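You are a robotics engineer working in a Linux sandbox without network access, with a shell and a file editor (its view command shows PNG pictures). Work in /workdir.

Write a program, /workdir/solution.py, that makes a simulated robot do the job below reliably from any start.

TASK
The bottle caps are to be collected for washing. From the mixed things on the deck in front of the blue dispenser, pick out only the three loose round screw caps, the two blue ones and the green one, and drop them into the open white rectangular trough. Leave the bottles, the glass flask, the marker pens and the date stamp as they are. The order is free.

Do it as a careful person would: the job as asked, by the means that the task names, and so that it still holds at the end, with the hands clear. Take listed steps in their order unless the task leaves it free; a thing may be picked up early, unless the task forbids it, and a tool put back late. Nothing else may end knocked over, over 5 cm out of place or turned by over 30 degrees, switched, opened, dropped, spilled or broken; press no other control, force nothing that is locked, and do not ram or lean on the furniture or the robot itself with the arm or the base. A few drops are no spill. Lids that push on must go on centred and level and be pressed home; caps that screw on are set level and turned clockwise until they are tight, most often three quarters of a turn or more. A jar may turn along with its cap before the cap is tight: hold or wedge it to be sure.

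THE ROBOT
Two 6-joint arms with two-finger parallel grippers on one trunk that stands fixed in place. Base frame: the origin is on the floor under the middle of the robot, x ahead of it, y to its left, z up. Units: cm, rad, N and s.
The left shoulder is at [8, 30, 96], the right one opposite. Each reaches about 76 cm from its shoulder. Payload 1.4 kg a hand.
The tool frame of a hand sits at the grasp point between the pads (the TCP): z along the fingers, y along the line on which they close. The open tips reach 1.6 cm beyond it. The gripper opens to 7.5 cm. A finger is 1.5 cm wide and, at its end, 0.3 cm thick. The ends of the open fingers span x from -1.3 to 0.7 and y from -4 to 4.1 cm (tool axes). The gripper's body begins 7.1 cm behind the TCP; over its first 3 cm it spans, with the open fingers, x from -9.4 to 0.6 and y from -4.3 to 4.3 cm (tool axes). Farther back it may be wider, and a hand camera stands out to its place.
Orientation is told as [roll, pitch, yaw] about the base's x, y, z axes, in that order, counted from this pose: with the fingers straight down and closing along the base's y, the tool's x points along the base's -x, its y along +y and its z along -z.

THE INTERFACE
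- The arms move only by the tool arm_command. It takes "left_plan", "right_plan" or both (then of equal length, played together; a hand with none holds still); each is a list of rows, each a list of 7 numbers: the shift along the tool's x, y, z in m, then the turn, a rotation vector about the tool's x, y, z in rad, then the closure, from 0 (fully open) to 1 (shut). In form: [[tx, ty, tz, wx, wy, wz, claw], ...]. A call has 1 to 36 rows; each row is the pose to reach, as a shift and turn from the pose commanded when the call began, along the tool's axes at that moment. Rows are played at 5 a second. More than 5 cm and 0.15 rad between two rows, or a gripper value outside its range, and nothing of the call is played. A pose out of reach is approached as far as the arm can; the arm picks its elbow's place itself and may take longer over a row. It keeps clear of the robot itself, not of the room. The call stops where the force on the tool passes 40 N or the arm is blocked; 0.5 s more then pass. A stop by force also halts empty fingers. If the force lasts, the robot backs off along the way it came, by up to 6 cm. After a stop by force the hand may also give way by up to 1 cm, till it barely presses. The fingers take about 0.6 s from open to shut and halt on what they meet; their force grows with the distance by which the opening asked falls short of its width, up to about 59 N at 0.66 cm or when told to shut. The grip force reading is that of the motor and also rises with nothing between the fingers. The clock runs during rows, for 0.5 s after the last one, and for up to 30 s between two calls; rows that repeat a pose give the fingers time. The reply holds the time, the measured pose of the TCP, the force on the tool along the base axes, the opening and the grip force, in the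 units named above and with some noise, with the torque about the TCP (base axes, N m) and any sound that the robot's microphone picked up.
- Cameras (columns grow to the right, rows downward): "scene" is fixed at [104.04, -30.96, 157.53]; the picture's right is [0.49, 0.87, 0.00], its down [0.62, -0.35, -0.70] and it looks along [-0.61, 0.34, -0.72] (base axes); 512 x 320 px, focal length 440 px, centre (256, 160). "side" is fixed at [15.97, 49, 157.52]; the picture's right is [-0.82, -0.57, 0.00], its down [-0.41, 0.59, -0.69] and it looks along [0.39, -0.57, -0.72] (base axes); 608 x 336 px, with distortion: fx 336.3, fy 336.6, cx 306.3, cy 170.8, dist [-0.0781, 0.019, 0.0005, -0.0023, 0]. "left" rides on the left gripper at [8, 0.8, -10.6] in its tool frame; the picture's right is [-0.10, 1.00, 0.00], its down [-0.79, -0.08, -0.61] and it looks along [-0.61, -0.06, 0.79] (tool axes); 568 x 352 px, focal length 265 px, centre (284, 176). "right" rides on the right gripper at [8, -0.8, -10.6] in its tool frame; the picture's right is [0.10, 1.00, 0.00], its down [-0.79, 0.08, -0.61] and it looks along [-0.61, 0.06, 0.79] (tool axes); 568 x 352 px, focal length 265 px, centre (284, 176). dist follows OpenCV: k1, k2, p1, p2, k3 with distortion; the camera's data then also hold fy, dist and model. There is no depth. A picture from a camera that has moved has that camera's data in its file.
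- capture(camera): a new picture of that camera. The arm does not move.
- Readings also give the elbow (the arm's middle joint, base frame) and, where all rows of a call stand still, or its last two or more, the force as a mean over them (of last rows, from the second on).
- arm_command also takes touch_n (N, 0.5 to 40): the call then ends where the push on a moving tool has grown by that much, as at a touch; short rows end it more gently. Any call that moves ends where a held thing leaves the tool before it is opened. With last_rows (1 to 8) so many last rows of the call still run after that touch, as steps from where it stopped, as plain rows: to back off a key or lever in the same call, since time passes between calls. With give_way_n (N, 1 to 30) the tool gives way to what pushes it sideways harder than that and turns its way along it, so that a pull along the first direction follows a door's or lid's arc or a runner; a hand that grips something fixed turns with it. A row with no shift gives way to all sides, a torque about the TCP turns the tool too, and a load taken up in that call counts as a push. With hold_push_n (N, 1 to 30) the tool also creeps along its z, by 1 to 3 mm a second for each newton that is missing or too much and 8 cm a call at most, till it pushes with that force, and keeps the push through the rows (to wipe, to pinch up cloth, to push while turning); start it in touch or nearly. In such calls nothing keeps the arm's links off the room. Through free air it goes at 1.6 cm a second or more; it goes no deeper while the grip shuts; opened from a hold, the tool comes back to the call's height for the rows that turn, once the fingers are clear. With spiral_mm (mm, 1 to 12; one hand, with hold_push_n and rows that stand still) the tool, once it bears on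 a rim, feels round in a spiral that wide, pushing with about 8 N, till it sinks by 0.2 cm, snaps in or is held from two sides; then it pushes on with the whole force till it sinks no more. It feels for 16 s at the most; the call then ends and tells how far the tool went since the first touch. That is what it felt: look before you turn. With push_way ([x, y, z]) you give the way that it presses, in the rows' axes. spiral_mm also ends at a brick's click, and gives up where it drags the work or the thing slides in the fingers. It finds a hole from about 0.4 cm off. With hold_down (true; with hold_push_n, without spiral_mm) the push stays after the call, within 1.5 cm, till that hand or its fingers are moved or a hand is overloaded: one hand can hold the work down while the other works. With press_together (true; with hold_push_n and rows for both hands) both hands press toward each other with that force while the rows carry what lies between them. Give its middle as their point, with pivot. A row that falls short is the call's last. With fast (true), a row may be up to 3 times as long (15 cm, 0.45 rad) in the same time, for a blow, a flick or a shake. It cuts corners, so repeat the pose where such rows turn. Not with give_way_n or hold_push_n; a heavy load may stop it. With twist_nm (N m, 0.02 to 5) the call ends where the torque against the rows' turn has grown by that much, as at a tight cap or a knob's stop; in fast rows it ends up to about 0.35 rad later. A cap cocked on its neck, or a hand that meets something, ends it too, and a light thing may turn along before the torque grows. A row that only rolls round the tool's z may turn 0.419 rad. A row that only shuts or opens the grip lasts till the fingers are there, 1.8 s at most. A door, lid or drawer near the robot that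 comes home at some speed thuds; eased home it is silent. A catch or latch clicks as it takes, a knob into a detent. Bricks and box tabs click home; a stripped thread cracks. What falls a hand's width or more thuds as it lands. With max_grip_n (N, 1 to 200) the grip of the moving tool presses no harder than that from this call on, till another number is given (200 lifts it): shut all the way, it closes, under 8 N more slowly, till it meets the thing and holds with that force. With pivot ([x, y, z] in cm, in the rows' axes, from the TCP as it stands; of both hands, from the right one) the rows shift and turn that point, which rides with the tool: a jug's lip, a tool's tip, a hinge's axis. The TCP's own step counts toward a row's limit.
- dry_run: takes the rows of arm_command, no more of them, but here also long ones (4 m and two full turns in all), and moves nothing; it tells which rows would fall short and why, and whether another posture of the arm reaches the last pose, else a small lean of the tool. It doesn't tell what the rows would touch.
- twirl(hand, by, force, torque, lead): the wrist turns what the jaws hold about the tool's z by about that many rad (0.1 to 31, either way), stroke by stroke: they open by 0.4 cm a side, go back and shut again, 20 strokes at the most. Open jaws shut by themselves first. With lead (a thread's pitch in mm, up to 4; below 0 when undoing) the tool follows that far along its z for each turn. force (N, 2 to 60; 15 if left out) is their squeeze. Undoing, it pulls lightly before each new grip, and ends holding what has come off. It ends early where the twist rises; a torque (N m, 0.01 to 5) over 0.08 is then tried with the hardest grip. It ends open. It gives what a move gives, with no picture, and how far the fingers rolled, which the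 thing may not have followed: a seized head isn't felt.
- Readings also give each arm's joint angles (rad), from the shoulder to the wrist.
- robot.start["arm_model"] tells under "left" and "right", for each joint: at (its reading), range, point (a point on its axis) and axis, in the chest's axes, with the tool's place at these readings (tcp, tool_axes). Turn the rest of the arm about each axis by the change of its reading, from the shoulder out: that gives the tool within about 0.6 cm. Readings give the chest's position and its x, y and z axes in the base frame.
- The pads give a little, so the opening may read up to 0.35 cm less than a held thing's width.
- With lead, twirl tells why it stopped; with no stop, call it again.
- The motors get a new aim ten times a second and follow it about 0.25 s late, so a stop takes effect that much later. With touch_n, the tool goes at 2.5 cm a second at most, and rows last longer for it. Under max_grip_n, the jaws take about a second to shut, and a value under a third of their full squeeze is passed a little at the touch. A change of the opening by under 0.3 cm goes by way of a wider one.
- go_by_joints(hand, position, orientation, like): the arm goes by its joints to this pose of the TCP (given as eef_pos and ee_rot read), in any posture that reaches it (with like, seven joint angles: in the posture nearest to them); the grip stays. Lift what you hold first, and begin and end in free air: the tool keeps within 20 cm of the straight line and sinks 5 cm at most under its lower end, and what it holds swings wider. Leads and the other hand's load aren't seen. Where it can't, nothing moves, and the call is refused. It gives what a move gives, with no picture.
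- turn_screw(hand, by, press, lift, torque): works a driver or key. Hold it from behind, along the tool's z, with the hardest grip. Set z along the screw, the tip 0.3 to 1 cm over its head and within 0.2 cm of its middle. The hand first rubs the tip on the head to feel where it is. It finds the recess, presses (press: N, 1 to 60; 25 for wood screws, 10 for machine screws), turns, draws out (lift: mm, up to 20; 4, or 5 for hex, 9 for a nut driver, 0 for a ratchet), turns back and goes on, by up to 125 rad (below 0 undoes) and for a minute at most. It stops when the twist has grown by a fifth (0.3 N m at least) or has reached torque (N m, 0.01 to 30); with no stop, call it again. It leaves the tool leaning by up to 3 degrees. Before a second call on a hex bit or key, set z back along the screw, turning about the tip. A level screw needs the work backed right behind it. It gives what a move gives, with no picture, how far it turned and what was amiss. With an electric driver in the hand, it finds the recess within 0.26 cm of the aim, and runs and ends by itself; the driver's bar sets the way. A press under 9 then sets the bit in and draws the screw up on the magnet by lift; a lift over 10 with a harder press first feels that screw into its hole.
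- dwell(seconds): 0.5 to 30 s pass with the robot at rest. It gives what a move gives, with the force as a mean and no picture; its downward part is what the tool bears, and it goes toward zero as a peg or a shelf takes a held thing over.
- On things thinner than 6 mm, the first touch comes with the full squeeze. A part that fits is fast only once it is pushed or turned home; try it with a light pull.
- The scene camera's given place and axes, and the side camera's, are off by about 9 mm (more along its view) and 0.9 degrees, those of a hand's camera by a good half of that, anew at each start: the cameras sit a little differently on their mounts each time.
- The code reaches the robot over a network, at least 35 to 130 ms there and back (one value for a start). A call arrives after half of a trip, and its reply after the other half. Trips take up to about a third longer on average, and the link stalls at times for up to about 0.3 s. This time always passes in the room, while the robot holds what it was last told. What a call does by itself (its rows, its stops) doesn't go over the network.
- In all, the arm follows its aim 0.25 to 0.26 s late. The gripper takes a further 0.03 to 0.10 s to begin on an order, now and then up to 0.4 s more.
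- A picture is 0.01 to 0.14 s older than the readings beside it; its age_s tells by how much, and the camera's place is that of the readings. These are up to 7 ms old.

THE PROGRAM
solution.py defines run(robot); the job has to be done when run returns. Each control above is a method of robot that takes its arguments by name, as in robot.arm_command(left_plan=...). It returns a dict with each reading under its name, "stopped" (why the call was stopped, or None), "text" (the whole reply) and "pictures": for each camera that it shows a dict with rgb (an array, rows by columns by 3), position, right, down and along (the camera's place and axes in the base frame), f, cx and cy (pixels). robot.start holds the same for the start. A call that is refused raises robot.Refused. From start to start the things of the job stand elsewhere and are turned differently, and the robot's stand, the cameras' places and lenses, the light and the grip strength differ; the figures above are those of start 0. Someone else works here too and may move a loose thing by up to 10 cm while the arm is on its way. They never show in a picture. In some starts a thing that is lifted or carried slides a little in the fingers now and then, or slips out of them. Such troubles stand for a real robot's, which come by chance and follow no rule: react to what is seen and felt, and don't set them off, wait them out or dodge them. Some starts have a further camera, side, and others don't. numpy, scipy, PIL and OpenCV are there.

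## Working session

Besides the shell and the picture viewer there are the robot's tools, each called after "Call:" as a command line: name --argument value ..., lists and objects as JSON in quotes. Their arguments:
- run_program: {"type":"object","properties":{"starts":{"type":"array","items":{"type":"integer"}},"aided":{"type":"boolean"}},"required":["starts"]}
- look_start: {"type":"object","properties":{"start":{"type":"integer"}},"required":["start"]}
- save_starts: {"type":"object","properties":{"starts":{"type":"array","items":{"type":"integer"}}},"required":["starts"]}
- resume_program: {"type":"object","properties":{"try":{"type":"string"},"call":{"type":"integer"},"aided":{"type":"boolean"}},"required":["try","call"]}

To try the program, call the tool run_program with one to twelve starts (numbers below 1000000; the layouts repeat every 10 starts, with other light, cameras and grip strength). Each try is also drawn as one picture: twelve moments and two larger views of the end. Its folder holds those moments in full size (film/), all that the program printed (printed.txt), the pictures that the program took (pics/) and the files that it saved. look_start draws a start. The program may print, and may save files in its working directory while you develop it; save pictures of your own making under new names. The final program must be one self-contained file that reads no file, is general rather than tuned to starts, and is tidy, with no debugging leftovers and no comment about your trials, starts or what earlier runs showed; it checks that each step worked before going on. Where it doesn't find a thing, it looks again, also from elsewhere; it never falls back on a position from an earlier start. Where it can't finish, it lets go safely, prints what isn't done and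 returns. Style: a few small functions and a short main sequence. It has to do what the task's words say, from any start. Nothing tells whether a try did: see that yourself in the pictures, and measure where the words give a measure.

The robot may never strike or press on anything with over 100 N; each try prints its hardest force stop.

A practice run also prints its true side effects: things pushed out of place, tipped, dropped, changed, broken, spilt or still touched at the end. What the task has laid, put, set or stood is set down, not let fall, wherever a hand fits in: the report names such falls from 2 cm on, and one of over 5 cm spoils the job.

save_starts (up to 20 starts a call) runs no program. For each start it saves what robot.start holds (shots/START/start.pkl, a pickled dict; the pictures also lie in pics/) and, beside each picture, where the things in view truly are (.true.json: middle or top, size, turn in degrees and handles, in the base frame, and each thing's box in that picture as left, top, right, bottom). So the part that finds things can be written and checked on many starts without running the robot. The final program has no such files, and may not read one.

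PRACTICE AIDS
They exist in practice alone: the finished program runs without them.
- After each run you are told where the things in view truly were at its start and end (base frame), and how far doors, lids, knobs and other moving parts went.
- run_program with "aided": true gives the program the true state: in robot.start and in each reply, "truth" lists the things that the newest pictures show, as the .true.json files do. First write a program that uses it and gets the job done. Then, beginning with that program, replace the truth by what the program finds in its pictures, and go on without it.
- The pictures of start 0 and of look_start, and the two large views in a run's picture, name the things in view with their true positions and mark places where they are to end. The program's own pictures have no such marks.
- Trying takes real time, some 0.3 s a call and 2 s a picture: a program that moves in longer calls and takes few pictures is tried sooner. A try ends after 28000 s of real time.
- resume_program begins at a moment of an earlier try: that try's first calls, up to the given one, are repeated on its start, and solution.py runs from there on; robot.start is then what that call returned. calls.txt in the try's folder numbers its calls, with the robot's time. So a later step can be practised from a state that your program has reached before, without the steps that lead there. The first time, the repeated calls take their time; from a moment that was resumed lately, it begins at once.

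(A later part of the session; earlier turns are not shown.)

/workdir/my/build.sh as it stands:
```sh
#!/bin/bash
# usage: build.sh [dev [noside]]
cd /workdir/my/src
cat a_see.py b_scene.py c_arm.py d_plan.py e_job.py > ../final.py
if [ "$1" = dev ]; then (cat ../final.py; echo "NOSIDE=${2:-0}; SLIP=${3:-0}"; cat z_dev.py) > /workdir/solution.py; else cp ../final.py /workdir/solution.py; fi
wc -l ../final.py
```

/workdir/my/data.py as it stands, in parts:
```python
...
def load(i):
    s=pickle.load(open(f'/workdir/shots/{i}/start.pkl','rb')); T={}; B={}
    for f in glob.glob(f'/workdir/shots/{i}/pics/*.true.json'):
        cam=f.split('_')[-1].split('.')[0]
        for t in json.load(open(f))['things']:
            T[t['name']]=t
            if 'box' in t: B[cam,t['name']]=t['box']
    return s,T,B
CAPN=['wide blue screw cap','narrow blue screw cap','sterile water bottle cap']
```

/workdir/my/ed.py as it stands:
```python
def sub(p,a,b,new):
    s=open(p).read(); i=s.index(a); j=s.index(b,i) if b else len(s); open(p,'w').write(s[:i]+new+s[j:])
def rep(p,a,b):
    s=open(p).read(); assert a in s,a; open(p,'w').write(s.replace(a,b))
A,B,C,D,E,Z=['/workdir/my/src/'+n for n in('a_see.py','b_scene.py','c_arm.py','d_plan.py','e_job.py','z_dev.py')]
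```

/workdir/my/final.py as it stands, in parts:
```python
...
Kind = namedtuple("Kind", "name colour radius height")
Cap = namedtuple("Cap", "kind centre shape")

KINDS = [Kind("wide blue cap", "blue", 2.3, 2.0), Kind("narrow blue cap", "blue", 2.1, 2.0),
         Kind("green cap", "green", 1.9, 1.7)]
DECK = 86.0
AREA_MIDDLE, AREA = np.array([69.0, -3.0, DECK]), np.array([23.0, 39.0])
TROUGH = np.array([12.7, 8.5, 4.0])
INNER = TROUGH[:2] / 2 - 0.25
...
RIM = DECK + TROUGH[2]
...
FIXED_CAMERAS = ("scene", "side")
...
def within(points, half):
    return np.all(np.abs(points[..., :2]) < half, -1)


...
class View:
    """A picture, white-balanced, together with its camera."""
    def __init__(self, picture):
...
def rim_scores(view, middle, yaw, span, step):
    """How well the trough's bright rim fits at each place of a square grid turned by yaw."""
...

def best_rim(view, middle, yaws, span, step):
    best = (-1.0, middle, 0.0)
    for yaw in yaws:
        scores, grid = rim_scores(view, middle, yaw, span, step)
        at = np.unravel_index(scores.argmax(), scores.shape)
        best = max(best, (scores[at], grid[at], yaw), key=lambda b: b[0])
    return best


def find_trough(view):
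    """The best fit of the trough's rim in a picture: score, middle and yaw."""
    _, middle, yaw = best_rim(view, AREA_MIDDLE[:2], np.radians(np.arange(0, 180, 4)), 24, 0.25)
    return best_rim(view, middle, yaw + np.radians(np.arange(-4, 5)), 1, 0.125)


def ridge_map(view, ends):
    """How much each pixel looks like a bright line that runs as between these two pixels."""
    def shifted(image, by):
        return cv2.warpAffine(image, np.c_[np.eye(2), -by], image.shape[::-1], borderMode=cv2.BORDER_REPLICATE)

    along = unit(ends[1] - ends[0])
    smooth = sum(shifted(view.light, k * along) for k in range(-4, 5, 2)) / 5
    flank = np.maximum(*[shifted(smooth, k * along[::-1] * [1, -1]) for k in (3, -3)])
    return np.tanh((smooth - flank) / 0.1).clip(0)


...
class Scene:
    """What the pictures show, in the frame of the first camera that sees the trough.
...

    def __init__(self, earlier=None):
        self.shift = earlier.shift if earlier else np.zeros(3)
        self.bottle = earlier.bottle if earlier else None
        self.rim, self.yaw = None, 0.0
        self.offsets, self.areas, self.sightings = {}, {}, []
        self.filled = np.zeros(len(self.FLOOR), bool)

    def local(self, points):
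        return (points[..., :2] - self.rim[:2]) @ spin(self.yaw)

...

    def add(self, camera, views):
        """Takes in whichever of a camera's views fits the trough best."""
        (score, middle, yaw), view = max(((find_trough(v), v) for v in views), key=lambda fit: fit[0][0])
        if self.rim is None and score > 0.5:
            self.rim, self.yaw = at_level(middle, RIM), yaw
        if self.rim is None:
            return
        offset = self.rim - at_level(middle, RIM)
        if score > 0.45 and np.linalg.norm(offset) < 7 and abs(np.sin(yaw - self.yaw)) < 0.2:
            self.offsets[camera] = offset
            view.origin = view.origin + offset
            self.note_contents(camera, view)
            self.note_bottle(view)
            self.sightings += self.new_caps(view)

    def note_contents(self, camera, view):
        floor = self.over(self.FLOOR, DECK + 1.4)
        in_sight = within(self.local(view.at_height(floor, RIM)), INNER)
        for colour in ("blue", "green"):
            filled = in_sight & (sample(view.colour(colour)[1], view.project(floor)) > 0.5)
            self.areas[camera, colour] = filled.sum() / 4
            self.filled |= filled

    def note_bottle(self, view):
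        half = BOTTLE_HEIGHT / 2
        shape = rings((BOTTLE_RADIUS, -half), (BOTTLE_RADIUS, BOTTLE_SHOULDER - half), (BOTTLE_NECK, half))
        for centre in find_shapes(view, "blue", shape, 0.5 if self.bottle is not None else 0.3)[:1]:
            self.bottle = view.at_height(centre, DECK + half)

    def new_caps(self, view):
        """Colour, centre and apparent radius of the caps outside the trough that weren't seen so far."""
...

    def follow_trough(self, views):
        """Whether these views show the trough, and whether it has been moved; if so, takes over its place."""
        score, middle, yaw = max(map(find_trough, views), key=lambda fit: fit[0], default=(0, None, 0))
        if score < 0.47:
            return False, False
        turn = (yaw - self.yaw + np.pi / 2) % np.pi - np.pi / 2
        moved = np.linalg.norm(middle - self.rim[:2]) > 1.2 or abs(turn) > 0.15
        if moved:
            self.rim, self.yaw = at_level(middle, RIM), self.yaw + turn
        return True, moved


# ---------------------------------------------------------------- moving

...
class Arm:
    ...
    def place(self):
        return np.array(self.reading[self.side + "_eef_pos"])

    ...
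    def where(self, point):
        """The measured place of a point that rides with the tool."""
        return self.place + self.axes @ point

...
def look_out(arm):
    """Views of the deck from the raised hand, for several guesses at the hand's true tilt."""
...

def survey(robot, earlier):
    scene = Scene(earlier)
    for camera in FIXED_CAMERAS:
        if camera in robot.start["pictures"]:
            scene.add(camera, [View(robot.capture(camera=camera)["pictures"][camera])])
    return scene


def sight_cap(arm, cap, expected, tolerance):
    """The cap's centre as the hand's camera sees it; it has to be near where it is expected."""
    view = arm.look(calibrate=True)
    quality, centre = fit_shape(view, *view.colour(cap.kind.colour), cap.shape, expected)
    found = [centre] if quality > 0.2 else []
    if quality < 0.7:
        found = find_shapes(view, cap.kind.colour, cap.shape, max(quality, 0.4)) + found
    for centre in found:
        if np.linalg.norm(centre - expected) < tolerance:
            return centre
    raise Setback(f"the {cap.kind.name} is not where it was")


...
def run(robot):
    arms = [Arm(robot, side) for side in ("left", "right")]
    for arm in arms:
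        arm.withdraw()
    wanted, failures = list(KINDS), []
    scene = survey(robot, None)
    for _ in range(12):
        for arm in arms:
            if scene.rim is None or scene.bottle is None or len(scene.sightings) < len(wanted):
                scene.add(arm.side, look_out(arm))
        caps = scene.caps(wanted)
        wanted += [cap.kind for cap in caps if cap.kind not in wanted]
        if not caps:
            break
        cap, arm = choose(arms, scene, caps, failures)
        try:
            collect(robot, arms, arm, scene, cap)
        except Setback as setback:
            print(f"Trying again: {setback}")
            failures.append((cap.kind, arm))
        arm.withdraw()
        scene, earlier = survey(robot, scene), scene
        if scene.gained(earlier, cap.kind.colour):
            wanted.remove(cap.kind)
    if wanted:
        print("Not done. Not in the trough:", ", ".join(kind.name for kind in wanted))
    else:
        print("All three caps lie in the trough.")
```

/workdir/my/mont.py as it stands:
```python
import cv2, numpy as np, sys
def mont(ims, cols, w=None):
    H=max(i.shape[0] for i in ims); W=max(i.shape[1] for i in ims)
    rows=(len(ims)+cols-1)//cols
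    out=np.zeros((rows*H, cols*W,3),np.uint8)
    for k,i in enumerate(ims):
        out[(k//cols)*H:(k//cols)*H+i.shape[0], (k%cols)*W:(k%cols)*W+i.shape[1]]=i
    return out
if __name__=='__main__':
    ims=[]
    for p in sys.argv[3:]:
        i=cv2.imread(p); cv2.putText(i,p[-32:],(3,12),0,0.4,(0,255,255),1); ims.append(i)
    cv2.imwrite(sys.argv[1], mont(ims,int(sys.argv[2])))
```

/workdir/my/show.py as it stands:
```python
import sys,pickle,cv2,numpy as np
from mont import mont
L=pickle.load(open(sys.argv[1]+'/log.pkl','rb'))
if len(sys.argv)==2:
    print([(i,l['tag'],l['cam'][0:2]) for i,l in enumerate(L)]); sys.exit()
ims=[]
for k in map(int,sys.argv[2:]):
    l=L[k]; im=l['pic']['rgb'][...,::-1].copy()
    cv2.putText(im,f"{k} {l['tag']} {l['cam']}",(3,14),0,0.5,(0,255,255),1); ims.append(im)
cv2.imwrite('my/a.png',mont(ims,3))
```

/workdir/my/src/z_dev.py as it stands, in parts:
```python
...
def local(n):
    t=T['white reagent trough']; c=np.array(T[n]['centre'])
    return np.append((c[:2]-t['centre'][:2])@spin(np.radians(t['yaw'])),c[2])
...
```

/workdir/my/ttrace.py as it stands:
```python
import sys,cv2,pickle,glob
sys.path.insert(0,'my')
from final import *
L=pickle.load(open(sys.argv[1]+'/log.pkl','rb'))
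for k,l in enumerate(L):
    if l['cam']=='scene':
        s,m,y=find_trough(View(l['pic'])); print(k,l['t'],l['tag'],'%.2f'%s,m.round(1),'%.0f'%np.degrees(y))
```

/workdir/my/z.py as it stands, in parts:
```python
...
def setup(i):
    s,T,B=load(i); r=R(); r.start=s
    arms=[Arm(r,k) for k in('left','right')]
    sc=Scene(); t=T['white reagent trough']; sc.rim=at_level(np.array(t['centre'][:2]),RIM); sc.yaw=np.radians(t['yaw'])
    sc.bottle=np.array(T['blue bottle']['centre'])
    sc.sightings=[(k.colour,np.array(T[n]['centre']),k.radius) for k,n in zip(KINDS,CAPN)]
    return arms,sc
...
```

```bash
cd /workdir && sed -n 36,48p runs/019_start53/dev.txt | cut -c1-260; python3 my/show.py runs/019_start53 | tr -d "'" | cut -c600-; awk '$1>150 && $1<170' runs/019_start53/play.txt | cut -c1-250; grep -n -i 'force' runs/019_start53/calls.txt | head -3; sed -n 70,84p runs/019_start53/calls.txt | cut -c1-200
```

```text
 141.6 choose (green cap@[ 72.67 -12.77  86.85], right) | caps (green cap@[ 72.67 -12.77  86.85]) grasp (4.79, 0.23, 0.00, 0.80) drops (14.47, 14.96)
 150.7 sight_cap  err [ 1.18  0.24 -0.89] tipmiss [ 9.84  2.5  -8.82] lean 46 swing 0 mount [-0.74  0.43  0.89] n2 drift 0.06
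 154.8 sight_cap  err [ 1.    0.25 -0.51] tipmiss [ 4.59  1.24 -4.72] lean 46 swing 0 mount [-0.74  0.43  0.89] n2 drift 0.02
 157.4 sight_cap  err [ 0.9   0.23 -0.28] tipmiss [ 1.92  0.54 -2.51] lean 50 swing -0 mount [-0.74  0.43  0.89] n2 drift 0.06
 159.9 sight_cap  err [ 0.9   0.25 -0.17] tipmiss [ 0.07  0.06 -0.37] lean 53 swing -0 mount [-0.79  0.44  0.89] n3 drift 0.09
 161.6 sight_cap  err [ 1.    0.29 -0.21] tipmiss [ 0.13  0.13 -0.24] lean 54 swing 0 mount [-0.75  0.43  0.87] n4 drift 0.03
 168.6 pick_up ([0.31 0.   1.54], 0.93) w 3.69 shift [ 1.33  0.05 -0.26]
 172.2 refit_trough  0.84 prior err [-0.08 -0.26  0.31] fit err [-0.35 -0.13  0.28] tilt 5
 175.0 refit_trough  0.82 prior err [-0.14 -0.33  0.29] fit err [-0.37 -0.19  0.35] tilt 3
 180.1 release goal [-3.04  0.97] 91.5 r 71.6 miss [ 0.16 -0.16  0.64] lean 60 w 3.69 true local [ 3.47 -0.56 92.3 ] tilt 7 err [-0.23 -0.49  0.8 ]
 191.5 inhand [0.53,-0.05,0.13]/0/3.69 [0.62,-0.07,0.21]/1/3.69 [0.49,-0.06,0.3,]/1/3.69 [0.61,0.01,0.32]/5/3.69 [0.5,-0.02,0.23]/3/3.69 [0.53,-0.1,,0.2,]/6/3.69 [0.58,-0.13,0.22]/7/3.69
 191.5 survey  offs {'scene': array([0., 0., 0.]), 'side': array([-1.09,  0.61,  0.  ])} areas [29.25  6.5  40.    9.  ] bottle [70.59 24.72 94.65] sight []
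         TRUE trough [73.2, 0.6, 88.0] -156.0 W[ 1.63  0.7  87.4 ]/0 N[-2.92 -1.88 87.4 ]/0 G[ 4.03 -2.01 88.4 ]/108
29, approach, sc), (30, approach, si), (31, sight_cap, ri), (32, sight_cap, ri), (33, sight_cap, ri), (34, survey, sc), (35, survey, si), (36, sight_cap, ri), (37, approach, sc), (38, approach, si), (39, sight_cap, ri), (40, sight_cap, ri), (41, sight_cap, ri), (42, sight_cap, ri), (43, sight_trough, ri), (44, sight_trough, ri), (45, sight_trough, sc), (46, sight_trough, si), (47, release, ri), (48, survey, sc), (49, survey, si)]
 150.7 approach r rows 12 dt 3.5 cmd [21.01  5.33 -0.42] moved [21.1   5.41 -0.1 ] lag [ 0.18  0.09 -0.38] rot [-0.2  0.1 -0.1] w 5.62 F [-6.7, -1.9, -1.4] q [0.248, 0.754, 0.0, 1.042, 0.545, 1.573, 0.0]
 154.8 pick_up r rows 9 dt 4.1 cmd [ 4.81  1.18 -3.94] moved [ 5.06  1.27 -3.72] lag [-0.06  0.   -0.6 ] rot [-0.1  0.5  0. ] w 5.62 F [-7.1, -1.9, -1.8] q [0.248, 1.086, 0.0, 0.585, 0.661, 1.573, 0.0]
 157.4 pick_up r rows 6 dt 2.6 cmd [ 2.62  0.72 -1.87] moved [ 2.48  0.65 -2.03] lag [ 0.08  0.07 -0.44] rot [-0.1 -0.  -0.1] w 5.62 F [-2.5, 0.0, 0.8] q [0.248, 1.206, 0.0, 0.469, 0.593, 1.573, 0.002]
 159.9 pick_up r rows 6 dt 2.5 cmd [ 1.75  0.45 -2.13] moved [ 1.75  0.47 -2.09] lag [ 0.08  0.05 -0.48] rot [-0.   0.2 -0.1] w 5.62 F [-3.7, -1.6, 0.4] q [0.248, 1.26, 0.0, 0.489, 0.457, 1.571, 0.002]
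 161.6 pick_up r rows 2 dt 1.7 cmd [ 0.04  0.04 -0.22] moved [ 0.05 -0.02 -0.17] lag [ 0.08  0.11 -0.53] rot [-0.   0.1 -0.1] w 5.62 F [-6.4, -1.8, 1.2] q [0.248, 1.267, 0.0, 0.48, 0.459, 1.571, 0.002]
 164.1 pick_up r rows 1 dt 2.5 cmd [0. 0. 0.] moved [ 0.19  0.06 -0.34] lag [-0.11  0.05 -0.19] rot [-0.   0.2 -0. ] w 3.69 F [0.4, -0.2, 0.9] q [0.248, 1.292, 0.0, 0.445, 0.468, 1.571, 0.0]
 166.1 pick_up r rows 4 dt 2.0 cmd [-0.59 -0.14  3.02] moved [-0.81 -0.18  1.41] lag [0.11 0.08 1.42] rot [ 0.  -1.3  0. ] w 3.69 F [4.5, 0.9, -2.1] q [0.248, 1.23, 0.0, 0.499, 0.492, 1.571, 0.0]
 168.6 pick_up r rows 7 dt 2.5 cmd [-4.35 -1.11  4.96] moved [-4.14 -1.05  5.45] lag [-0.11  0.03  0.93] rot [ 0.  -0.5  0. ] w 3.69 F [7.1, 1.9, 0.6] q [0.248, 0.887, 0.0, 0.942, 0.389, 1.569, 0.0]
70 111.6 s capture
71 114.5 s arm_command
72 117.3 s arm_command
73 120.9 s arm_command
74 120.9 s capture
75 121.0 s capture
76 121.1 s capture
77 125.1 s arm_command
78 125.4 s capture
79 127.9 s arm_command
80 128.0 s capture
81 130.3 s arm_command
82 130.3 s capture
83 131.6 s arm_command
84 133.7 s arm_command
```

```bash
cd /workdir && python3 my/show.py runs/019_start53 32 33 34 40 41 42
```

```text
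(no output)
```

View /workdir/my/a.png

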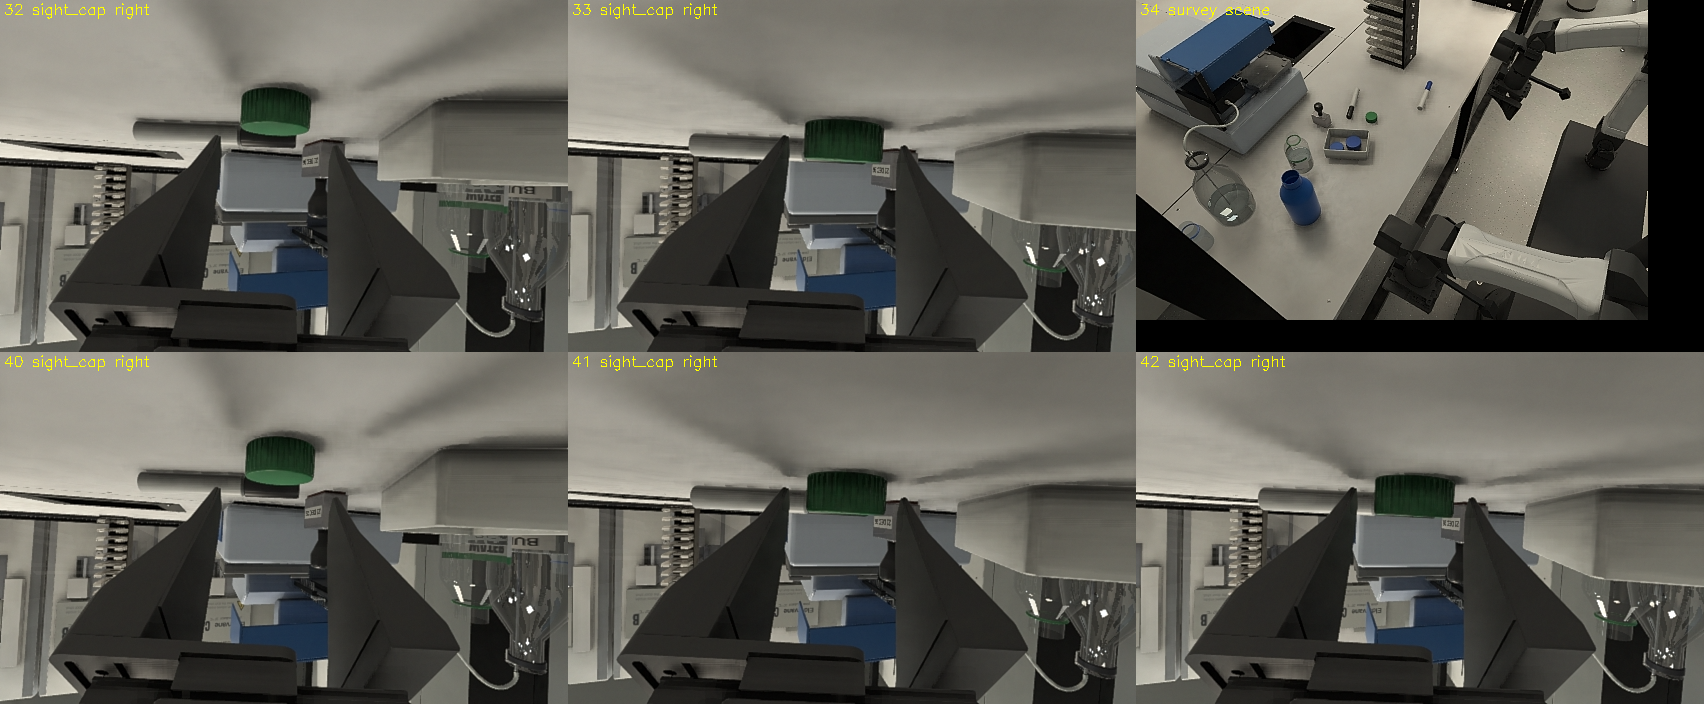

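```bash
cd /workdir && python3 - <<'E'
import pickle,numpy as np,glob
np.set_printoptions(precision=2,suppress=True)
L=pickle.load(open('runs/019_start53/log.pkl','rb'))
for k in (33,41,42):
    l=L[k]; print(k,l['place'],l['pic']['position'],l['place']+l['axes']@[.65,0,1.6],np.degrees(np.arccos(-l['axes'][2,2])))
# lowest camera heights over all runs
R=[]
for p in sorted(glob.glob('runs/01[4-9]*/log.pkl')):
    L=pickle.load(open(p,'rb'))
    z=[(l['pic']['position'][2],np.degrees(np.arccos(-l['axes'][2,2]))) for l in L if 'axes' in l]
    if z: R.append((round(min(z)[0],2),round(min(z)[1]),p.split('/')[1]))
print(sorted(R)[:12])
E
grep -l STOPPED runs/01[2-9]*/dev.txt; grep -h -A0 STOPPED runs/01[2-9]*/dev.txt | cut -c1-150
```

```text
33 [ 72.88 -13.13  87.94] [ 60.22 -17.11  87.83] [ 73.75 -12.91  86.47] 53.51434281431571
41 [ 72.95 -13.04  87.92] [ 60.31 -17.04  87.76] [ 73.83 -12.82  86.45] 53.68622962222167
42 [ 73.   -13.06  87.75] [ 60.35 -17.02  87.65] [ 73.87 -12.84  86.28] 53.6289340193257
[(np.float64(86.94), 55, '016_start23'), (np.float64(87.25), 57, '016_start21'), (np.float64(87.43), 54, '018_start43'), (np.float64(87.65), 54, '019_start53'), (np.float64(87.94), 56, '016_start29'), (np.float64(88.04), 49, '018_start47'), (np.float64(88.08), 50, '016_start37'), (np.float64(88.14), 48, '014_start14'), (np.float64(88.32), 49, '014_start17'), (np.float64(88.37), 50, '014_start19'), (np.float64(88.4), 47, '018_start44'), (np.float64(88.4), 51, '014_start13')]
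runs/019_start53/dev.txt
 131.6       STOPPED stopped in row 3 (right hand): the force on the tool passed its limit at 40 N (the readings are from after the stop); the command
```

```bash
cd /workdir && for r in 016_start29 017_start29 018_start29; do echo $r; OMP_NUM_THREADS=1 python3 my/ttrace.py runs/$r | cut -c1-150 | head -12; done; sed -n 1,32p runs/017_start29/calls.txt | tr '\n' ';'; echo; sed -n 1,32p runs/018_start29/calls.txt | tr '\n' ';'
```

```text
016_start29
0 10.7 survey 0.66 [68.7 -6.3] 35
3 23.0 approach 0.71 [68.7 -6.3] 35
11 48.4 sight_trough 0.74 [ 66.2 -14.5] 35
15 56.2 sight_trough 0.68 [ 66.1 -14.5] 34
17 74.4 survey 0.77 [ 66.1 -14.5] 35
20 84.5 approach 0.77 [ 66.1 -14.5] 35
27 107.6 sight_trough 0.70 [ 66.1 -14.5] 35
29 123.7 survey 0.78 [ 66.1 -14.5] 35
32 132.6 approach 0.77 [ 66.1 -14.5] 35
42 162.9 survey 0.79 [ 63.2 -13.6] 30
45 172.3 approach 0.76 [ 63.2 -13.6] 29
53 197.6 sight_trough 0.78 [ 63.1 -13.6] 29
017_start29
0 10.7 survey 0.66 [68.7 -6.3] 35
3 23.6 approach 0.72 [68.7 -6.3] 35
11 49.3 sight_trough 0.63 [72.4  1.8] 34
15 56.7 sight_trough 0.60 [72.5  1.8] 34
17 72.7 survey 0.68 [72.3  1.9] 33
20 83.7 approach 0.68 [72.3  1.9] 34
28 110.4 sight_trough 0.71 [72.4  1.7] 34
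30 129.4 survey 0.70 [72.3  1.9] 33
33 138.1 approach 0.72 [72.4  1.9] 34
43 170.5 sight_trough 0.72 [72.3  1.9] 34
45 187.8 survey 0.70 [72.3  1.9] 33
018_start29
0 10.6 survey 0.66 [68.7 -6.3] 35
3 22.3 approach 0.71 [68.7 -6.3] 35
11 47.5 sight_trough 0.60 [68.8 -6.2] 35
13 62.2 survey 0.65 [68.7 -6.3] 35
16 72.0 approach 0.66 [68.7 -6.3] 34
24 96.0 sight_trough 0.58 [68.7 -6.3] 34
26 112.8 survey 0.44 [92.8 -5.4] 0
38 166.7 survey 0.45 [92.8 -5.4] 0
1 2.2 s arm_command;2 4.4 s arm_command;3 5.3 s go_by_joints;4 7.6 s arm_command;5 9.8 s arm_command;6 10.7 s go_by_joints;7 10.8 s capture;8 11.9 s capture;9 16.6 s arm_command;10 20.2 s arm_command;11 23.6 s arm_command;12 23.7 s capture;13 23.9 s capture;14 24.1 s capture;15 28.1 s arm_command;16 28.2 s capture;17 30.7 s arm_command;18 30.8 s capture;19 33.1 s arm_command;20 33.2 s capture;21 34.9 s arm_command;22 35.0 s capture;23 37.5 s arm_command;24 39.5 s arm_command;25 42.2 s arm_command;26 45.7 s arm_command;27 45.9 s capture;28 49.3 s arm_command;29 49.4 s capture;30 50.1 s capture;31 50.2 s capture;32 53.4 s arm_command;
1 2.2 s arm_command;2 4.4 s arm_command;3 5.3 s go_by_joints;4 7.5 s arm_command;5 9.8 s arm_command;6 10.6 s go_by_joints;7 10.7 s capture;8 11.5 s capture;9 15.2 s arm_command;10 18.9 s arm_command;11 22.3 s arm_command;12 22.4 s capture;13 22.6 s capture;14 22.7 s capture;15 26.7 s arm_command;16 26.8 s capture;17 29.3 s arm_command;18 29.4 s capture;19 31.8 s arm_command;20 31.9 s capture;21 33.5 s arm_command;22 33.6 s capture;23 36.1 s arm_command;24 38.2 s arm_command;25 40.8 s arm_command;26 44.8 s arm_command;27 44.9 s capture;28 47.5 s arm_command;29 47.5 s capture;30 48.0 s capture;31 48.1 s capture;32 51.2 s arm_command;
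```

```bash
cd /workdir && python3 my/show.py runs/018_start29 13 26 27 38; grep survey runs/018_start29/dev.txt | cut -c1-250; grep -c . /dev/null; grep -h ' survey' runs/01[6-9]*/dev.txt | grep -o "offs {'[a-z]*'" | sort | uniq -c;  grep -h ' survey' runs/01[6-9]*/dev.txt | grep -c "'side'"
```

```text
  10.6 survey  offs {'scene': array([0., 0., 0.]), 'side': array([ 0.24, -0.76,  0.  ])} areas [0. 0. 0. 0.] bottle [64.14 17.69 94.65] sight [('blue', array([62.91,  6.03]), 2.17), ('blue', array([56.96, -4.01]), 2.0), ('green', array([ 68.07, -23.0
  62.2 survey  offs {'scene': array([0., 0., 0.]), 'side': array([ 0.35, -0.69,  0.  ])} areas [14.75  0.   14.5   0.  ] bottle [64.25 17.73 94.65] sight [('blue', array([56.95, -4.  ]), 1.99), ('green', array([ 68.06, -23.07]), 1.75)]
 112.8 survey  offs {'side': array([0., 0., 0.])} areas [29.5  0. ] bottle [63.89 18.43 94.65] sight [('green', array([ 67.65, -22.79]), 1.87)]
 166.7 survey  offs {'side': array([0., 0., 0.])} areas [29.5  14.25] bottle [63.9  18.42 94.65] sight []
0
    152 offs {'scene'
      2 offs {'side'
154
```

View /workdir/my/a.png

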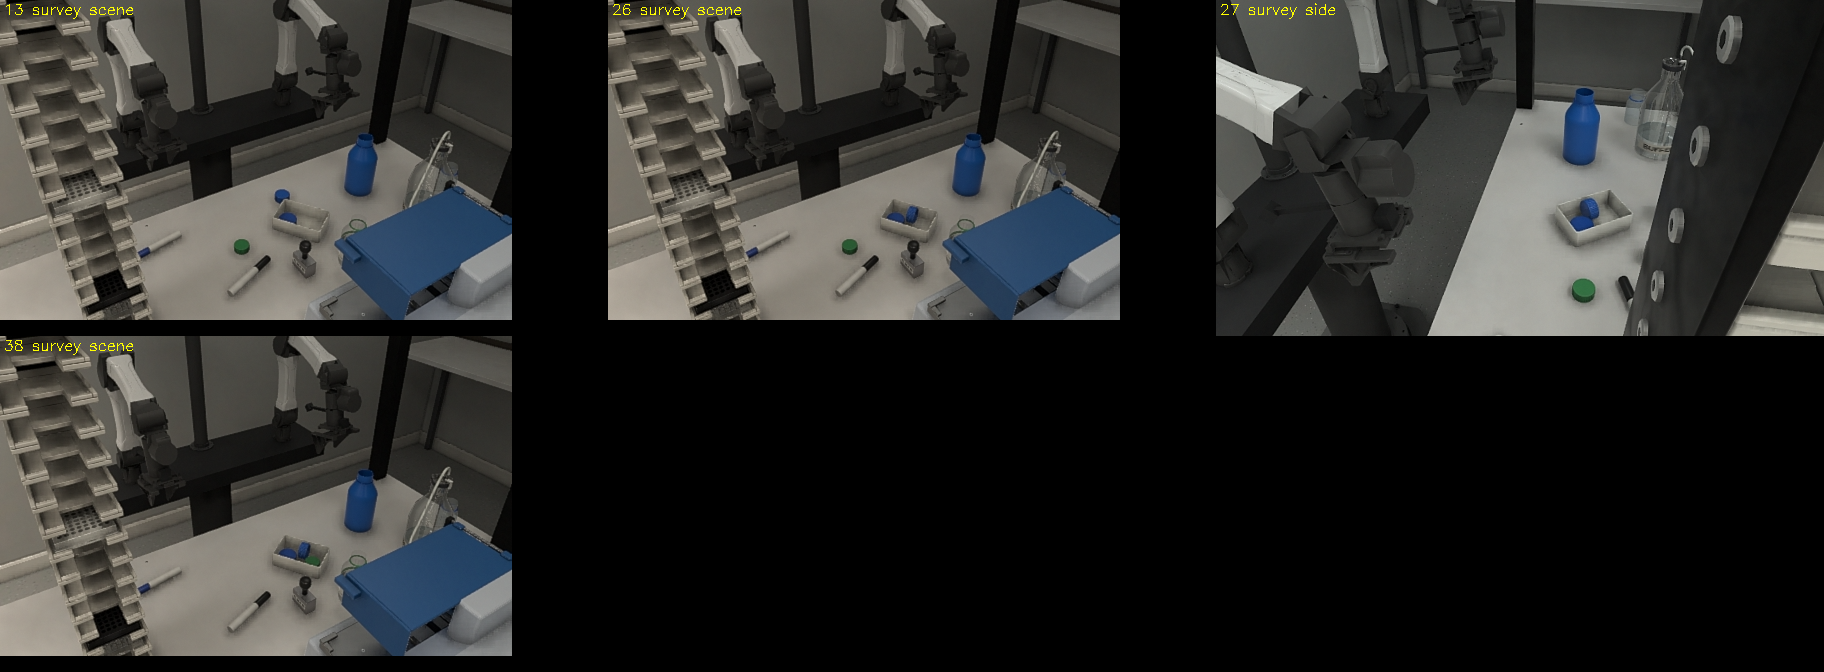

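```bash
cd /workdir && ls shots/*/pics/*side.png | wc -l; ls -d shots/* | wc -l; cat > my/r1.py <<'E'
import sys,pickle,glob,re; sys.path.insert(0,'my')
from final import *
from multiprocessing import Pool
def one(p):
    L=pickle.load(open(p,'rb')); out=[]; ref={}
    for i,l in enumerate(L):
        if l['cam'] in FIXED_CAMERAS:
            v=View(l['pic']); s,m,y=find_trough(v)
            if l['cam'] not in ref: ref[l['cam']]=(m,y)
            m0,y0=ref[l['cam']]
            loc=best_rim(v,m0,y0+np.radians(np.arange(-4,5)),1,0.125)[0]
            # best false
            best=-1
            for yaw in np.radians(np.arange(0,180,4)):
                sc,g=rim_scores(v,AREA_MIDDLE[:2],yaw,24,0.25)
                sc=np.where(np.linalg.norm(g-m0,axis=-1)>4,sc,-1); at=np.unravel_index(sc.argmax(),sc.shape)
                if sc[at]>best: best=sc[at]; bm=g[at]; by=yaw
            fs=best_rim(v,bm,by+np.radians(np.arange(-4,5)),1,0.125)[0]
            out.append((p.split('/')[1],i,l['tag'],l['cam'],round(float(s),2),round(float(np.linalg.norm(m-m0)),1),round(float(loc),2),round(float(fs),2),bm.round(0).tolist()))
    return out
R=sum(Pool(2).map(one,[p for p in sorted(glob.glob('runs/01[68]*/log.pkl')) if '016_start29' not in p]),[])
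pickle.dump(R,open('my/r1.pkl','wb'))
for tag in('survey','approach','sight_trough'):
  for cam in FIXED_CAMERAS:
    r=[x for x in R if x[2]==tag and x[3]==cam]
    print(tag,cam,len(r),'wrong',sum(x[5]>1.2 for x in r),'true pct',np.percentile([x[6] for x in r],[0,5,25,50]).round(2),'false pct',np.percentile([x[7] for x in r],[50,75,95,100]).round(2))
for x in R:
    if x[5]>1.2 or x[6]-x[7]<0.1: print(x)
E
time OMP_NUM_THREADS=1 python3 my/r1.py
```

```text
80
80
survey scene 91 wrong 2 true pct [0.5  0.55 0.73 0.84] false pct [0.35 0.42 0.5  0.51]
survey side 91 wrong 0 true pct [0.56 0.6  0.74 0.83] false pct [0.28 0.35 0.57 0.58]
approach scene 69 wrong 1 true pct [0.28 0.48 0.67 0.83] false pct [0.36 0.4  0.5  0.55]
approach side 70 wrong 3 true pct [0.11 0.33 0.69 0.83] false pct [0.29 0.35 0.52 0.59]
sight_trough scene 62 wrong 9 true pct [0.2  0.34 0.53 0.66] false pct [0.34 0.42 0.48 0.51]
sight_trough side 63 wrong 6 true pct [0.12 0.29 0.48 0.64] false pct [0.3  0.36 0.51 0.56]
('016_start22', 11, 'sight_trough', 'scene', 0.27, 34.0, 0.34, 0.27, [36.0, -12.0])
('016_start23', 3, 'approach', 'scene', 0.42, 0.1, 0.42, 0.38, [77.0, 3.0])
('016_start23', 15, 'sight_trough', 'scene', 0.43, 16.8, 0.39, 0.43, [65.0, -14.0])
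('016_start23', 28, 'sight_trough', 'scene', 0.47, 0.3, 0.47, 0.42, [65.0, -14.0])
('016_start23', 34, 'approach', 'side', 0.27, 29.7, 0.15, 0.27, [45.0, -5.0])
('016_start23', 47, 'approach', 'side', 0.36, 9.8, 0.11, 0.36, [83.0, 4.0])
('016_start24', 20, 'sight_trough', 'side', 0.39, 0.3, 0.39, 0.33, [91.0, 6.0])
('016_start24', 33, 'sight_trough', 'side', 0.44, 0.2, 0.44, 0.36, [78.0, 2.0])
('016_start24', 38, 'approach', 'side', 0.3, 9.2, 0.28, 0.3, [80.0, -14.0])
('016_start28', 10, 'sight_trough', 'scene', 0.4, 13.4, 0.34, 0.4, [58.0, -14.0])
('016_start28', 24, 'sight_trough', 'side', 0.42, 0.6, 0.41, 0.36, [76.0, 10.0])
('016_start36', 23, 'sight_trough', 'scene', 0.21, 26.9, 0.46, 0.21, [78.0, -32.0])
('016_start36', 36, 'sight_trough', 'scene', 0.2, 26.9, 0.51, 0.2, [78.0, -33.0])
('016_start37', 3, 'approach', 'scene', 0.45, 0.1, 0.45, 0.37, [72.0, 13.0])
('018_start29', 26, 'survey', 'scene', 0.44, 24.0, 0.58, 0.44, [93.0, -5.0])
('018_start29', 38, 'survey', 'scene', 0.45, 24.0, 0.58, 0.45, [93.0, -5.0])
('018_start40', 11, 'sight_trough', 'side', 0.36, 13.0, 0.29, 0.36, [60.0, -15.0])
('018_start40', 23, 'sight_trough', 'scene', 0.35, 8.1, 0.29, 0.35, [73.0, -0.0])
('018_start40', 37, 'sight_trough', 'scene', 0.45, 0.6, 0.44, 0.34, [78.0, -0.0])
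('018_start42', 24, 'sight_trough', 'side', 0.37, 10.6, 0.37, 0.37, [70.0, 6.0])
('018_start42', 29, 'approach', 'side', 0.35, 0.5, 0.35, 0.25, [51.0, -16.0])
('018_start45', 12, 'sight_trough', 'side', 0.57, 3.7, 0.12, 0.51, [75.0, -1.0])
('018_start45', 29, 'sight_trough', 'side', 0.41, 4.9, 0.24, 0.41, [68.0, -2.0])
('018_start46', 3, 'approach', 'scene', 0.61, 0.1, 0.61, 0.51, [46.0, -12.0])
('018_start46', 20, 'sight_trough', 'side', 0.27, 12.6, 0.28, 0.27, [62.0, 2.0])
('018_start46', 33, 'sight_trough', 'scene', 0.51, 30.5, 0.2, 0.51, [46.0, -12.0])
('018_start46', 39, 'approach', 'side', 0.34, 0.6, 0.34, 0.25, [78.0, -25.0])
('018_start46', 47, 'sight_trough', 'scene', 0.58, 0.2, 0.6, 0.51, [46.0, -12.0])
('018_start46', 48, 'sight_trough', 'side', 0.31, 6.5, 0.33, 0.31, [72.0, 4.0])
('018_start47', 13, 'approach', 'scene', 0.55, 0.1, 0.55, 0.55, [36.0, -2.0])
('018_start47', 21, 'sight_trough', 'scene', 0.31, 7.3, 0.32, 0.31, [79.0, 0.0])
('018_start47', 34, 'sight_trough', 'scene', 0.51, 0.8, 0.43, 0.34, [80.0, 2.0])
('018_start47', 36, 'survey', 'scene', 0.56, 0.3, 0.5, 0.46, [72.0, -9.0])
('018_start47', 39, 'approach', 'scene', 0.31, 3.0, 0.28, 0.4, [77.0, 23.0])
('018_start47', 47, 'sight_trough', 'scene', 0.4, 9.8, 0.49, 0.4, [83.0, -0.0])
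real	2m49.172s
user	4m32.579s
sys	0m20.798s
```

```bash
cd /workdir && cat > /tmp/e4.py <<'E'
import sys; sys.path.insert(0,'/workdir/my')
from ed import *
sub(A,'def best_rim(','def ridge_map','''def best_rim(view, middle, yaw, span, step):
    scores, grid = rim_scores(view, middle, yaw, span, step)
    scores[~within(grid - AREA_MIDDLE[:2], TROUGH_AREA)] = 0
    at = np.unravel_index(scores.argmax(), scores.shape)
    return Rim(scores[at], tuple(grid[at]), yaw)


def find_trough(view, known=None):
    """The best fit of the trough's rim in a picture; a place where it is known to have been is favoured."""
    def refine(rim):
        return max(best_rim(view, rim.middle, rim.yaw + turn, 1.5, 0.125) for turn in np.radians(np.arange(-3, 4)))

    rough = sorted(best_rim(view, AREA_MIDDLE[:2], yaw, 24, 0.25) for yaw in np.radians(np.arange(0, 180, 4)))
    fits = [refine(rim) for rim in rough[-5:]]
    if known:
        again = refine(known)
        fits.append(again._replace(score=again.score + 0.1))
    return max(fits)


''')
rep(A,'''Cap = namedtuple("Cap", "kind centre shape")
''','''Cap = namedtuple("Cap", "kind centre shape")
Rim = namedtuple("Rim", "score middle yaw")
''')
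rep(A,'''AREA_MIDDLE, AREA = np.array([69.0, -3.0, DECK]), np.array([23.0, 39.0])
''','''AREA_MIDDLE, AREA, TROUGH_AREA = np.array([69.0, -3.0, DECK]), np.array([23.0, 39.0]), np.array([18.0, 24.0])
''')
E
python3 /tmp/e4.py && my/build.sh dev && cat > my/r2.py <<'E'
import sys,pickle,glob,re; sys.path.insert(0,'my')
from final import *
from multiprocessing import Pool
def one(p):
    L=pickle.load(open(p,'rb')); out=[]; ref={}
    for i,l in enumerate(L):
        if l['cam'] in FIXED_CAMERAS:
            v=View(l['pic']); a=find_trough(v); ref.setdefault(l['cam'],a); r=ref[l['cam']]
            b=find_trough(v,r)
            d=lambda q:round(float(np.linalg.norm(np.subtract(q.middle,r.middle))),1)
            out.append((p.split('/')[1],i,l['tag'],l['cam'],round(float(a.score),2),d(a),round(float(b.score),2),d(b)))
    return out
R=sum(Pool(2).map(one,[p for p in sorted(glob.glob('runs/01[68]*/log.pkl')) if '016_start29' not in p]),[])
for tag in('survey','approach','sight_trough'):
  for cam in FIXED_CAMERAS:
    r=[x for x in R if x[2]==tag and x[3]==cam]
    print(tag,cam,len(r),'wrong',sum(x[5]>1.2 for x in r),sum(x[7]>1.2 for x in r),np.percentile([x[4] for x in r],[0,5,25,50]).round(2))
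for x in R:
    if x[7]>1.2 or (x[5]>1.2 and x[4]>.45): print(x)
E
time OMP_NUM_THREADS=1 python3 my/r2.py
```

```text
838 ../final.py
survey scene 91 wrong 0 0 [0.53 0.56 0.73 0.84]
survey side 91 wrong 0 0 [0.56 0.6  0.75 0.83]
approach scene 69 wrong 1 0 [0.38 0.48 0.67 0.82]
approach side 70 wrong 3 2 [0.26 0.34 0.7  0.84]
sight_trough scene 62 wrong 6 2 [0.34 0.41 0.53 0.66]
sight_trough side 63 wrong 5 3 [0.29 0.37 0.49 0.64]
('016_start23', 34, 'approach', 'side', 0.26, 6.6, 0.26, 6.6)
('016_start23', 47, 'approach', 'side', 0.36, 9.8, 0.36, 9.8)
('016_start36', 49, 'sight_trough', 'scene', 0.52, 1.3, 0.62, 1.3)
('018_start40', 11, 'sight_trough', 'side', 0.35, 10.8, 0.41, 1.3)
('018_start45', 12, 'sight_trough', 'side', 0.57, 3.7, 0.57, 3.7)
('018_start45', 29, 'sight_trough', 'side', 0.41, 4.9, 0.41, 4.9)
('018_start46', 33, 'sight_trough', 'scene', 0.43, 6.5, 0.43, 6.5)
real	3m27.439s
user	5m32.591s
sys	0m28.880s
```

```bash
cd /workdir && cat > /tmp/e5.py <<'E'
import sys; sys.path.insert(0,'/workdir/my')
from ed import *
sub(B,'    def __init__(self, earlier=None):','    def local(','''    def __init__(self, earlier=None):
        self.shift = earlier.shift if earlier else np.zeros(3)
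        self.bottle = earlier.bottle if earlier else None
        self.known = earlier.known if earlier else None
        self.rim, self.yaw = None, 0.0
        self.offsets, self.areas, self.sightings = {}, {}, []
        self.filled = np.zeros(len(self.FLOOR), bool)

''')
sub(B,'    def add(self','    def note_contents','''    def place_trough(self, fit):
        self.known, self.rim, self.yaw = fit, np.append(fit.middle, RIM), fit.yaw

    def add(self, shots):
        """Takes in, for each camera, whichever of its views fits the trough best; doubtful fits come last."""
        fits = [max(((find_trough(view, self.known), camera, view) for view in views), key=lambda fit: fit[0])
                for camera, views in shots.items()]
        for fit, camera, view in sorted(fits, key=lambda fit: -min(fit[0].score, 0.65)):
            if self.rim is None and fit.score > 0.5:
                self.place_trough(fit)
            if self.rim is None:
                return
            offset = self.rim - np.append(fit.middle, RIM)
            if fit.score > 0.45 and np.linalg.norm(offset) < 7 and abs(np.sin(fit.yaw - self.yaw)) < 0.2:
                self.offsets[camera] = offset
                view.origin = view.origin + offset
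                self.note_contents(camera, view)
                self.note_bottle(view)
                self.sightings += self.new_caps(view)

''')
sub(B,'    def follow_trough',None,'''    def follow_trough(self, views):
        """Whether these views show the trough, and whether it has been moved; if so, takes over its place."""
        fits = [find_trough(view, self.known) for view in views]
        fits = [fit for fit in fits if fit.score > 0.5 and np.linalg.norm(fit.middle - self.rim[:2]) < 13]
        if not fits:
            return False, False
        fit = max(fits)
        turn = (fit.yaw - self.yaw + np.pi / 2) % np.pi - np.pi / 2
        moved = np.linalg.norm(fit.middle - self.rim[:2]) > 1.4 or abs(turn) > 0.15
        if moved:
            self.place_trough(fit._replace(yaw=self.yaw + turn))
        return True, moved
''')
sub(E,'def survey','def sight_cap','''def survey(robot, earlier):
    cameras = [camera for camera in FIXED_CAMERAS if camera in robot.start["pictures"]]
    scene = Scene(earlier)
    scene.add({camera: [View(robot.capture(camera=camera)["pictures"][camera])] for camera in cameras})
    return scene


''')
rep(E,'scene.add(arm.side, look_out(arm))','scene.add({arm.side: look_out(arm)})')
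E
python3 /tmp/e5.py && my/build.sh dev && cat my/data.py && cat > my/r3.py <<'E'
import sys; sys.path.insert(0,'my')
from data import *
from final import *
from multiprocessing import Pool
np.set_printoptions(precision=2,suppress=True)
def one(a):
    i,cams=a
    s,T,B=load(i); sc=Scene(); sc.add({c:[View(s['pictures'][c])] for c in cams})
    if sc.rim is None: return (i,cams,'norim')
    t=T['white reagent trough']; off=np.array(t['centre'][:2])-sc.rim[:2]
    caps=sc.caps(list(KINDS)); err=[np.linalg.norm(c.centre[:2]+off-T[CAPN[KINDS.index(c.kind)]]['centre'][:2]) for c in caps]
    be=np.linalg.norm(sc.bottle[:2]+off-T['blue bottle']['centre'][:2]) if sc.bottle is not None else 99
    return (i,cams,list(sc.offsets),round(float(sc.known.score),2),round(float(np.linalg.norm(off)),1),len(caps),round(float(max(err,default=0)),1),round(float(be),1))
for cams in (('scene','side'),('scene',)):
    R=Pool(2).map(one,[(i,cams) for i in range(80)])
    print(cams,[r for r in R if len(r)<4 or r[2]!=list(cams) or r[5]!=3 or r[6]>1 or r[7]>1.5 or r[4]>3])
    print(np.percentile([r[3:] for r in R if len(r)>4],[0,5,50,95,100],axis=0))
E
time OMP_NUM_THREADS=1 python3 my/r3.py
```

```text
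845 ../final.py
import pickle, json, glob, numpy as np
def load(i):
    s=pickle.load(open(f'/workdir/shots/{i}/start.pkl','rb')); T={}; B={}
    for f in glob.glob(f'/workdir/shots/{i}/pics/*.true.json'):
        cam=f.split('_')[-1].split('.')[0]
        for t in json.load(open(f))['things']:
            T[t['name']]=t
            if 'box' in t: B[cam,t['name']]=t['box']
    return s,T,B
CAPN=['wide blue screw cap','narrow blue screw cap','sterile water bottle cap']
('scene', 'side') [(5, ('scene', 'side'), ['scene', 'side'], 0.9, 3.3, 3, 0.4, 0.2), (13, ('scene', 'side'), ['scene'], 0.72, 2.3, 3, 0.4, 0.3), (24, ('scene', 'side'), ['scene', 'side'], 0.73, 3.2, 3, 0.5, 0.2), (27, ('scene', 'side'), ['side', 'scene'], 0.64, 0.5, 3, 0.3, 0.2), (30, ('scene', 'side'), ['scene', 'side'], 0.93, 3.4, 3, 0.5, 0.5), (36, ('scene', 'side'), ['side', 'scene'], 0.92, 0.4, 3, 0.2, 0.9), (47, ('scene', 'side'), ['side', 'scene'], 0.86, 0.9, 3, 0.5, 0.3), (59, ('scene', 'side'), ['scene', 'side'], 0.78, 3.6, 3, 0.8, 0.1), (76, ('scene', 'side'), ['scene', 'side'], 0.69, 1.4, 3, 0.9, 1.9)]
[[0.64 0.1  3.   0.1  0.  ]
 [0.69 0.3  3.   0.2  0.1 ]
 [0.87 1.35 3.   0.3  0.35]
 [0.97 2.63 3.   0.7  0.9 ]
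 [0.98 3.6  3.   0.9  1.9 ]]
('scene',) [(4, ('scene',), ['scene'], 0.91, 0.7, 3, 0.4, 99.0), (5, ('scene',), ['scene'], 0.9, 3.3, 3, 0.4, 0.4), (12, ('scene',), ['scene'], 0.82, 2.4, 3, 0.7, 99.0), (16, ('scene',), ['scene'], 0.87, 1.9, 3, 0.5, 99.0), (24, ('scene',), ['scene'], 0.73, 3.2, 3, 0.5, 99.0), (27, ('scene',), ['scene'], 0.53, 1.5, 3, 0.1, 99.0), (30, ('scene',), ['scene'], 0.93, 3.4, 3, 0.5, 99.0), (50, ('scene',), ['scene'], 0.82, 1.1, 3, 0.3, 99.0), (56, ('scene',), ['scene'], 0.92, 1.0, 3, 0.2, 99.0), (58, ('scene',), ['scene'], 0.94, 1.5, 3, 0.3, 99.0), (59, ('scene',), ['scene'], 0.78, 3.6, 3, 0.8, 1.5), (76, ('scene',), ['scene'], 0.69, 1.4, 3, 0.9, 99.0)]
[[ 0.51  0.1   3.    0.1   0.1 ]
 [ 0.67  0.3   3.    0.2   0.1 ]
 [ 0.87  1.4   3.    0.3   0.5 ]
 [ 0.97  2.63  3.    0.7  99.  ]
 [ 0.98  3.6   3.    0.9  99.  ]]
real	1m18.521s
user	2m17.313s
sys	0m16.582s
```

```bash
cd /workdir && cat > my/r4.py <<'E'
import sys,pickle,glob,re; sys.path.insert(0,'my')
from final import *
from multiprocessing import Pool
def one(p):
    L=pickle.load(open(p,'rb')); out=[]; ref={}
    for i,l in enumerate(L):
        if l['cam'] in FIXED_CAMERAS:
            v=View(l['pic']); sc=Scene(); sc.bottle=np.zeros(3); sc.note_bottle(v)
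            if not sc.bottle.any(): out.append((p,i,l['tag'],l['cam'],-1)); continue
            ref.setdefault(l['cam'],sc.bottle)
            out.append((p,i,l['tag'],l['cam'],round(float(np.linalg.norm(sc.bottle-ref[l['cam']])),1)))
    return out
R=sum(Pool(2).map(one,sorted(glob.glob('runs/01[689]*/log.pkl'))),[])
for tag in('survey','approach','sight_trough'):
    r=np.array([x[4] for x in R if x[2]==tag]); print(tag,len(r),'unseen',(r<0).sum(),np.percentile(r[r>=0],[50,90,99,100]))
print([x for x in R if x[4]>1.2])
E
time OMP_NUM_THREADS=1 python3 my/r4.py
```

```text
survey 300 unseen 33 [0.    0.1   0.134 0.2  ]
approach 239 unseen 33 [0.  0.  0.1 0.1]
sight_trough 181 unseen 43 [0.    0.03  0.163 0.2  ]
[]
real	0m23.958s
user	0m44.334s
sys	0m2.417s
```

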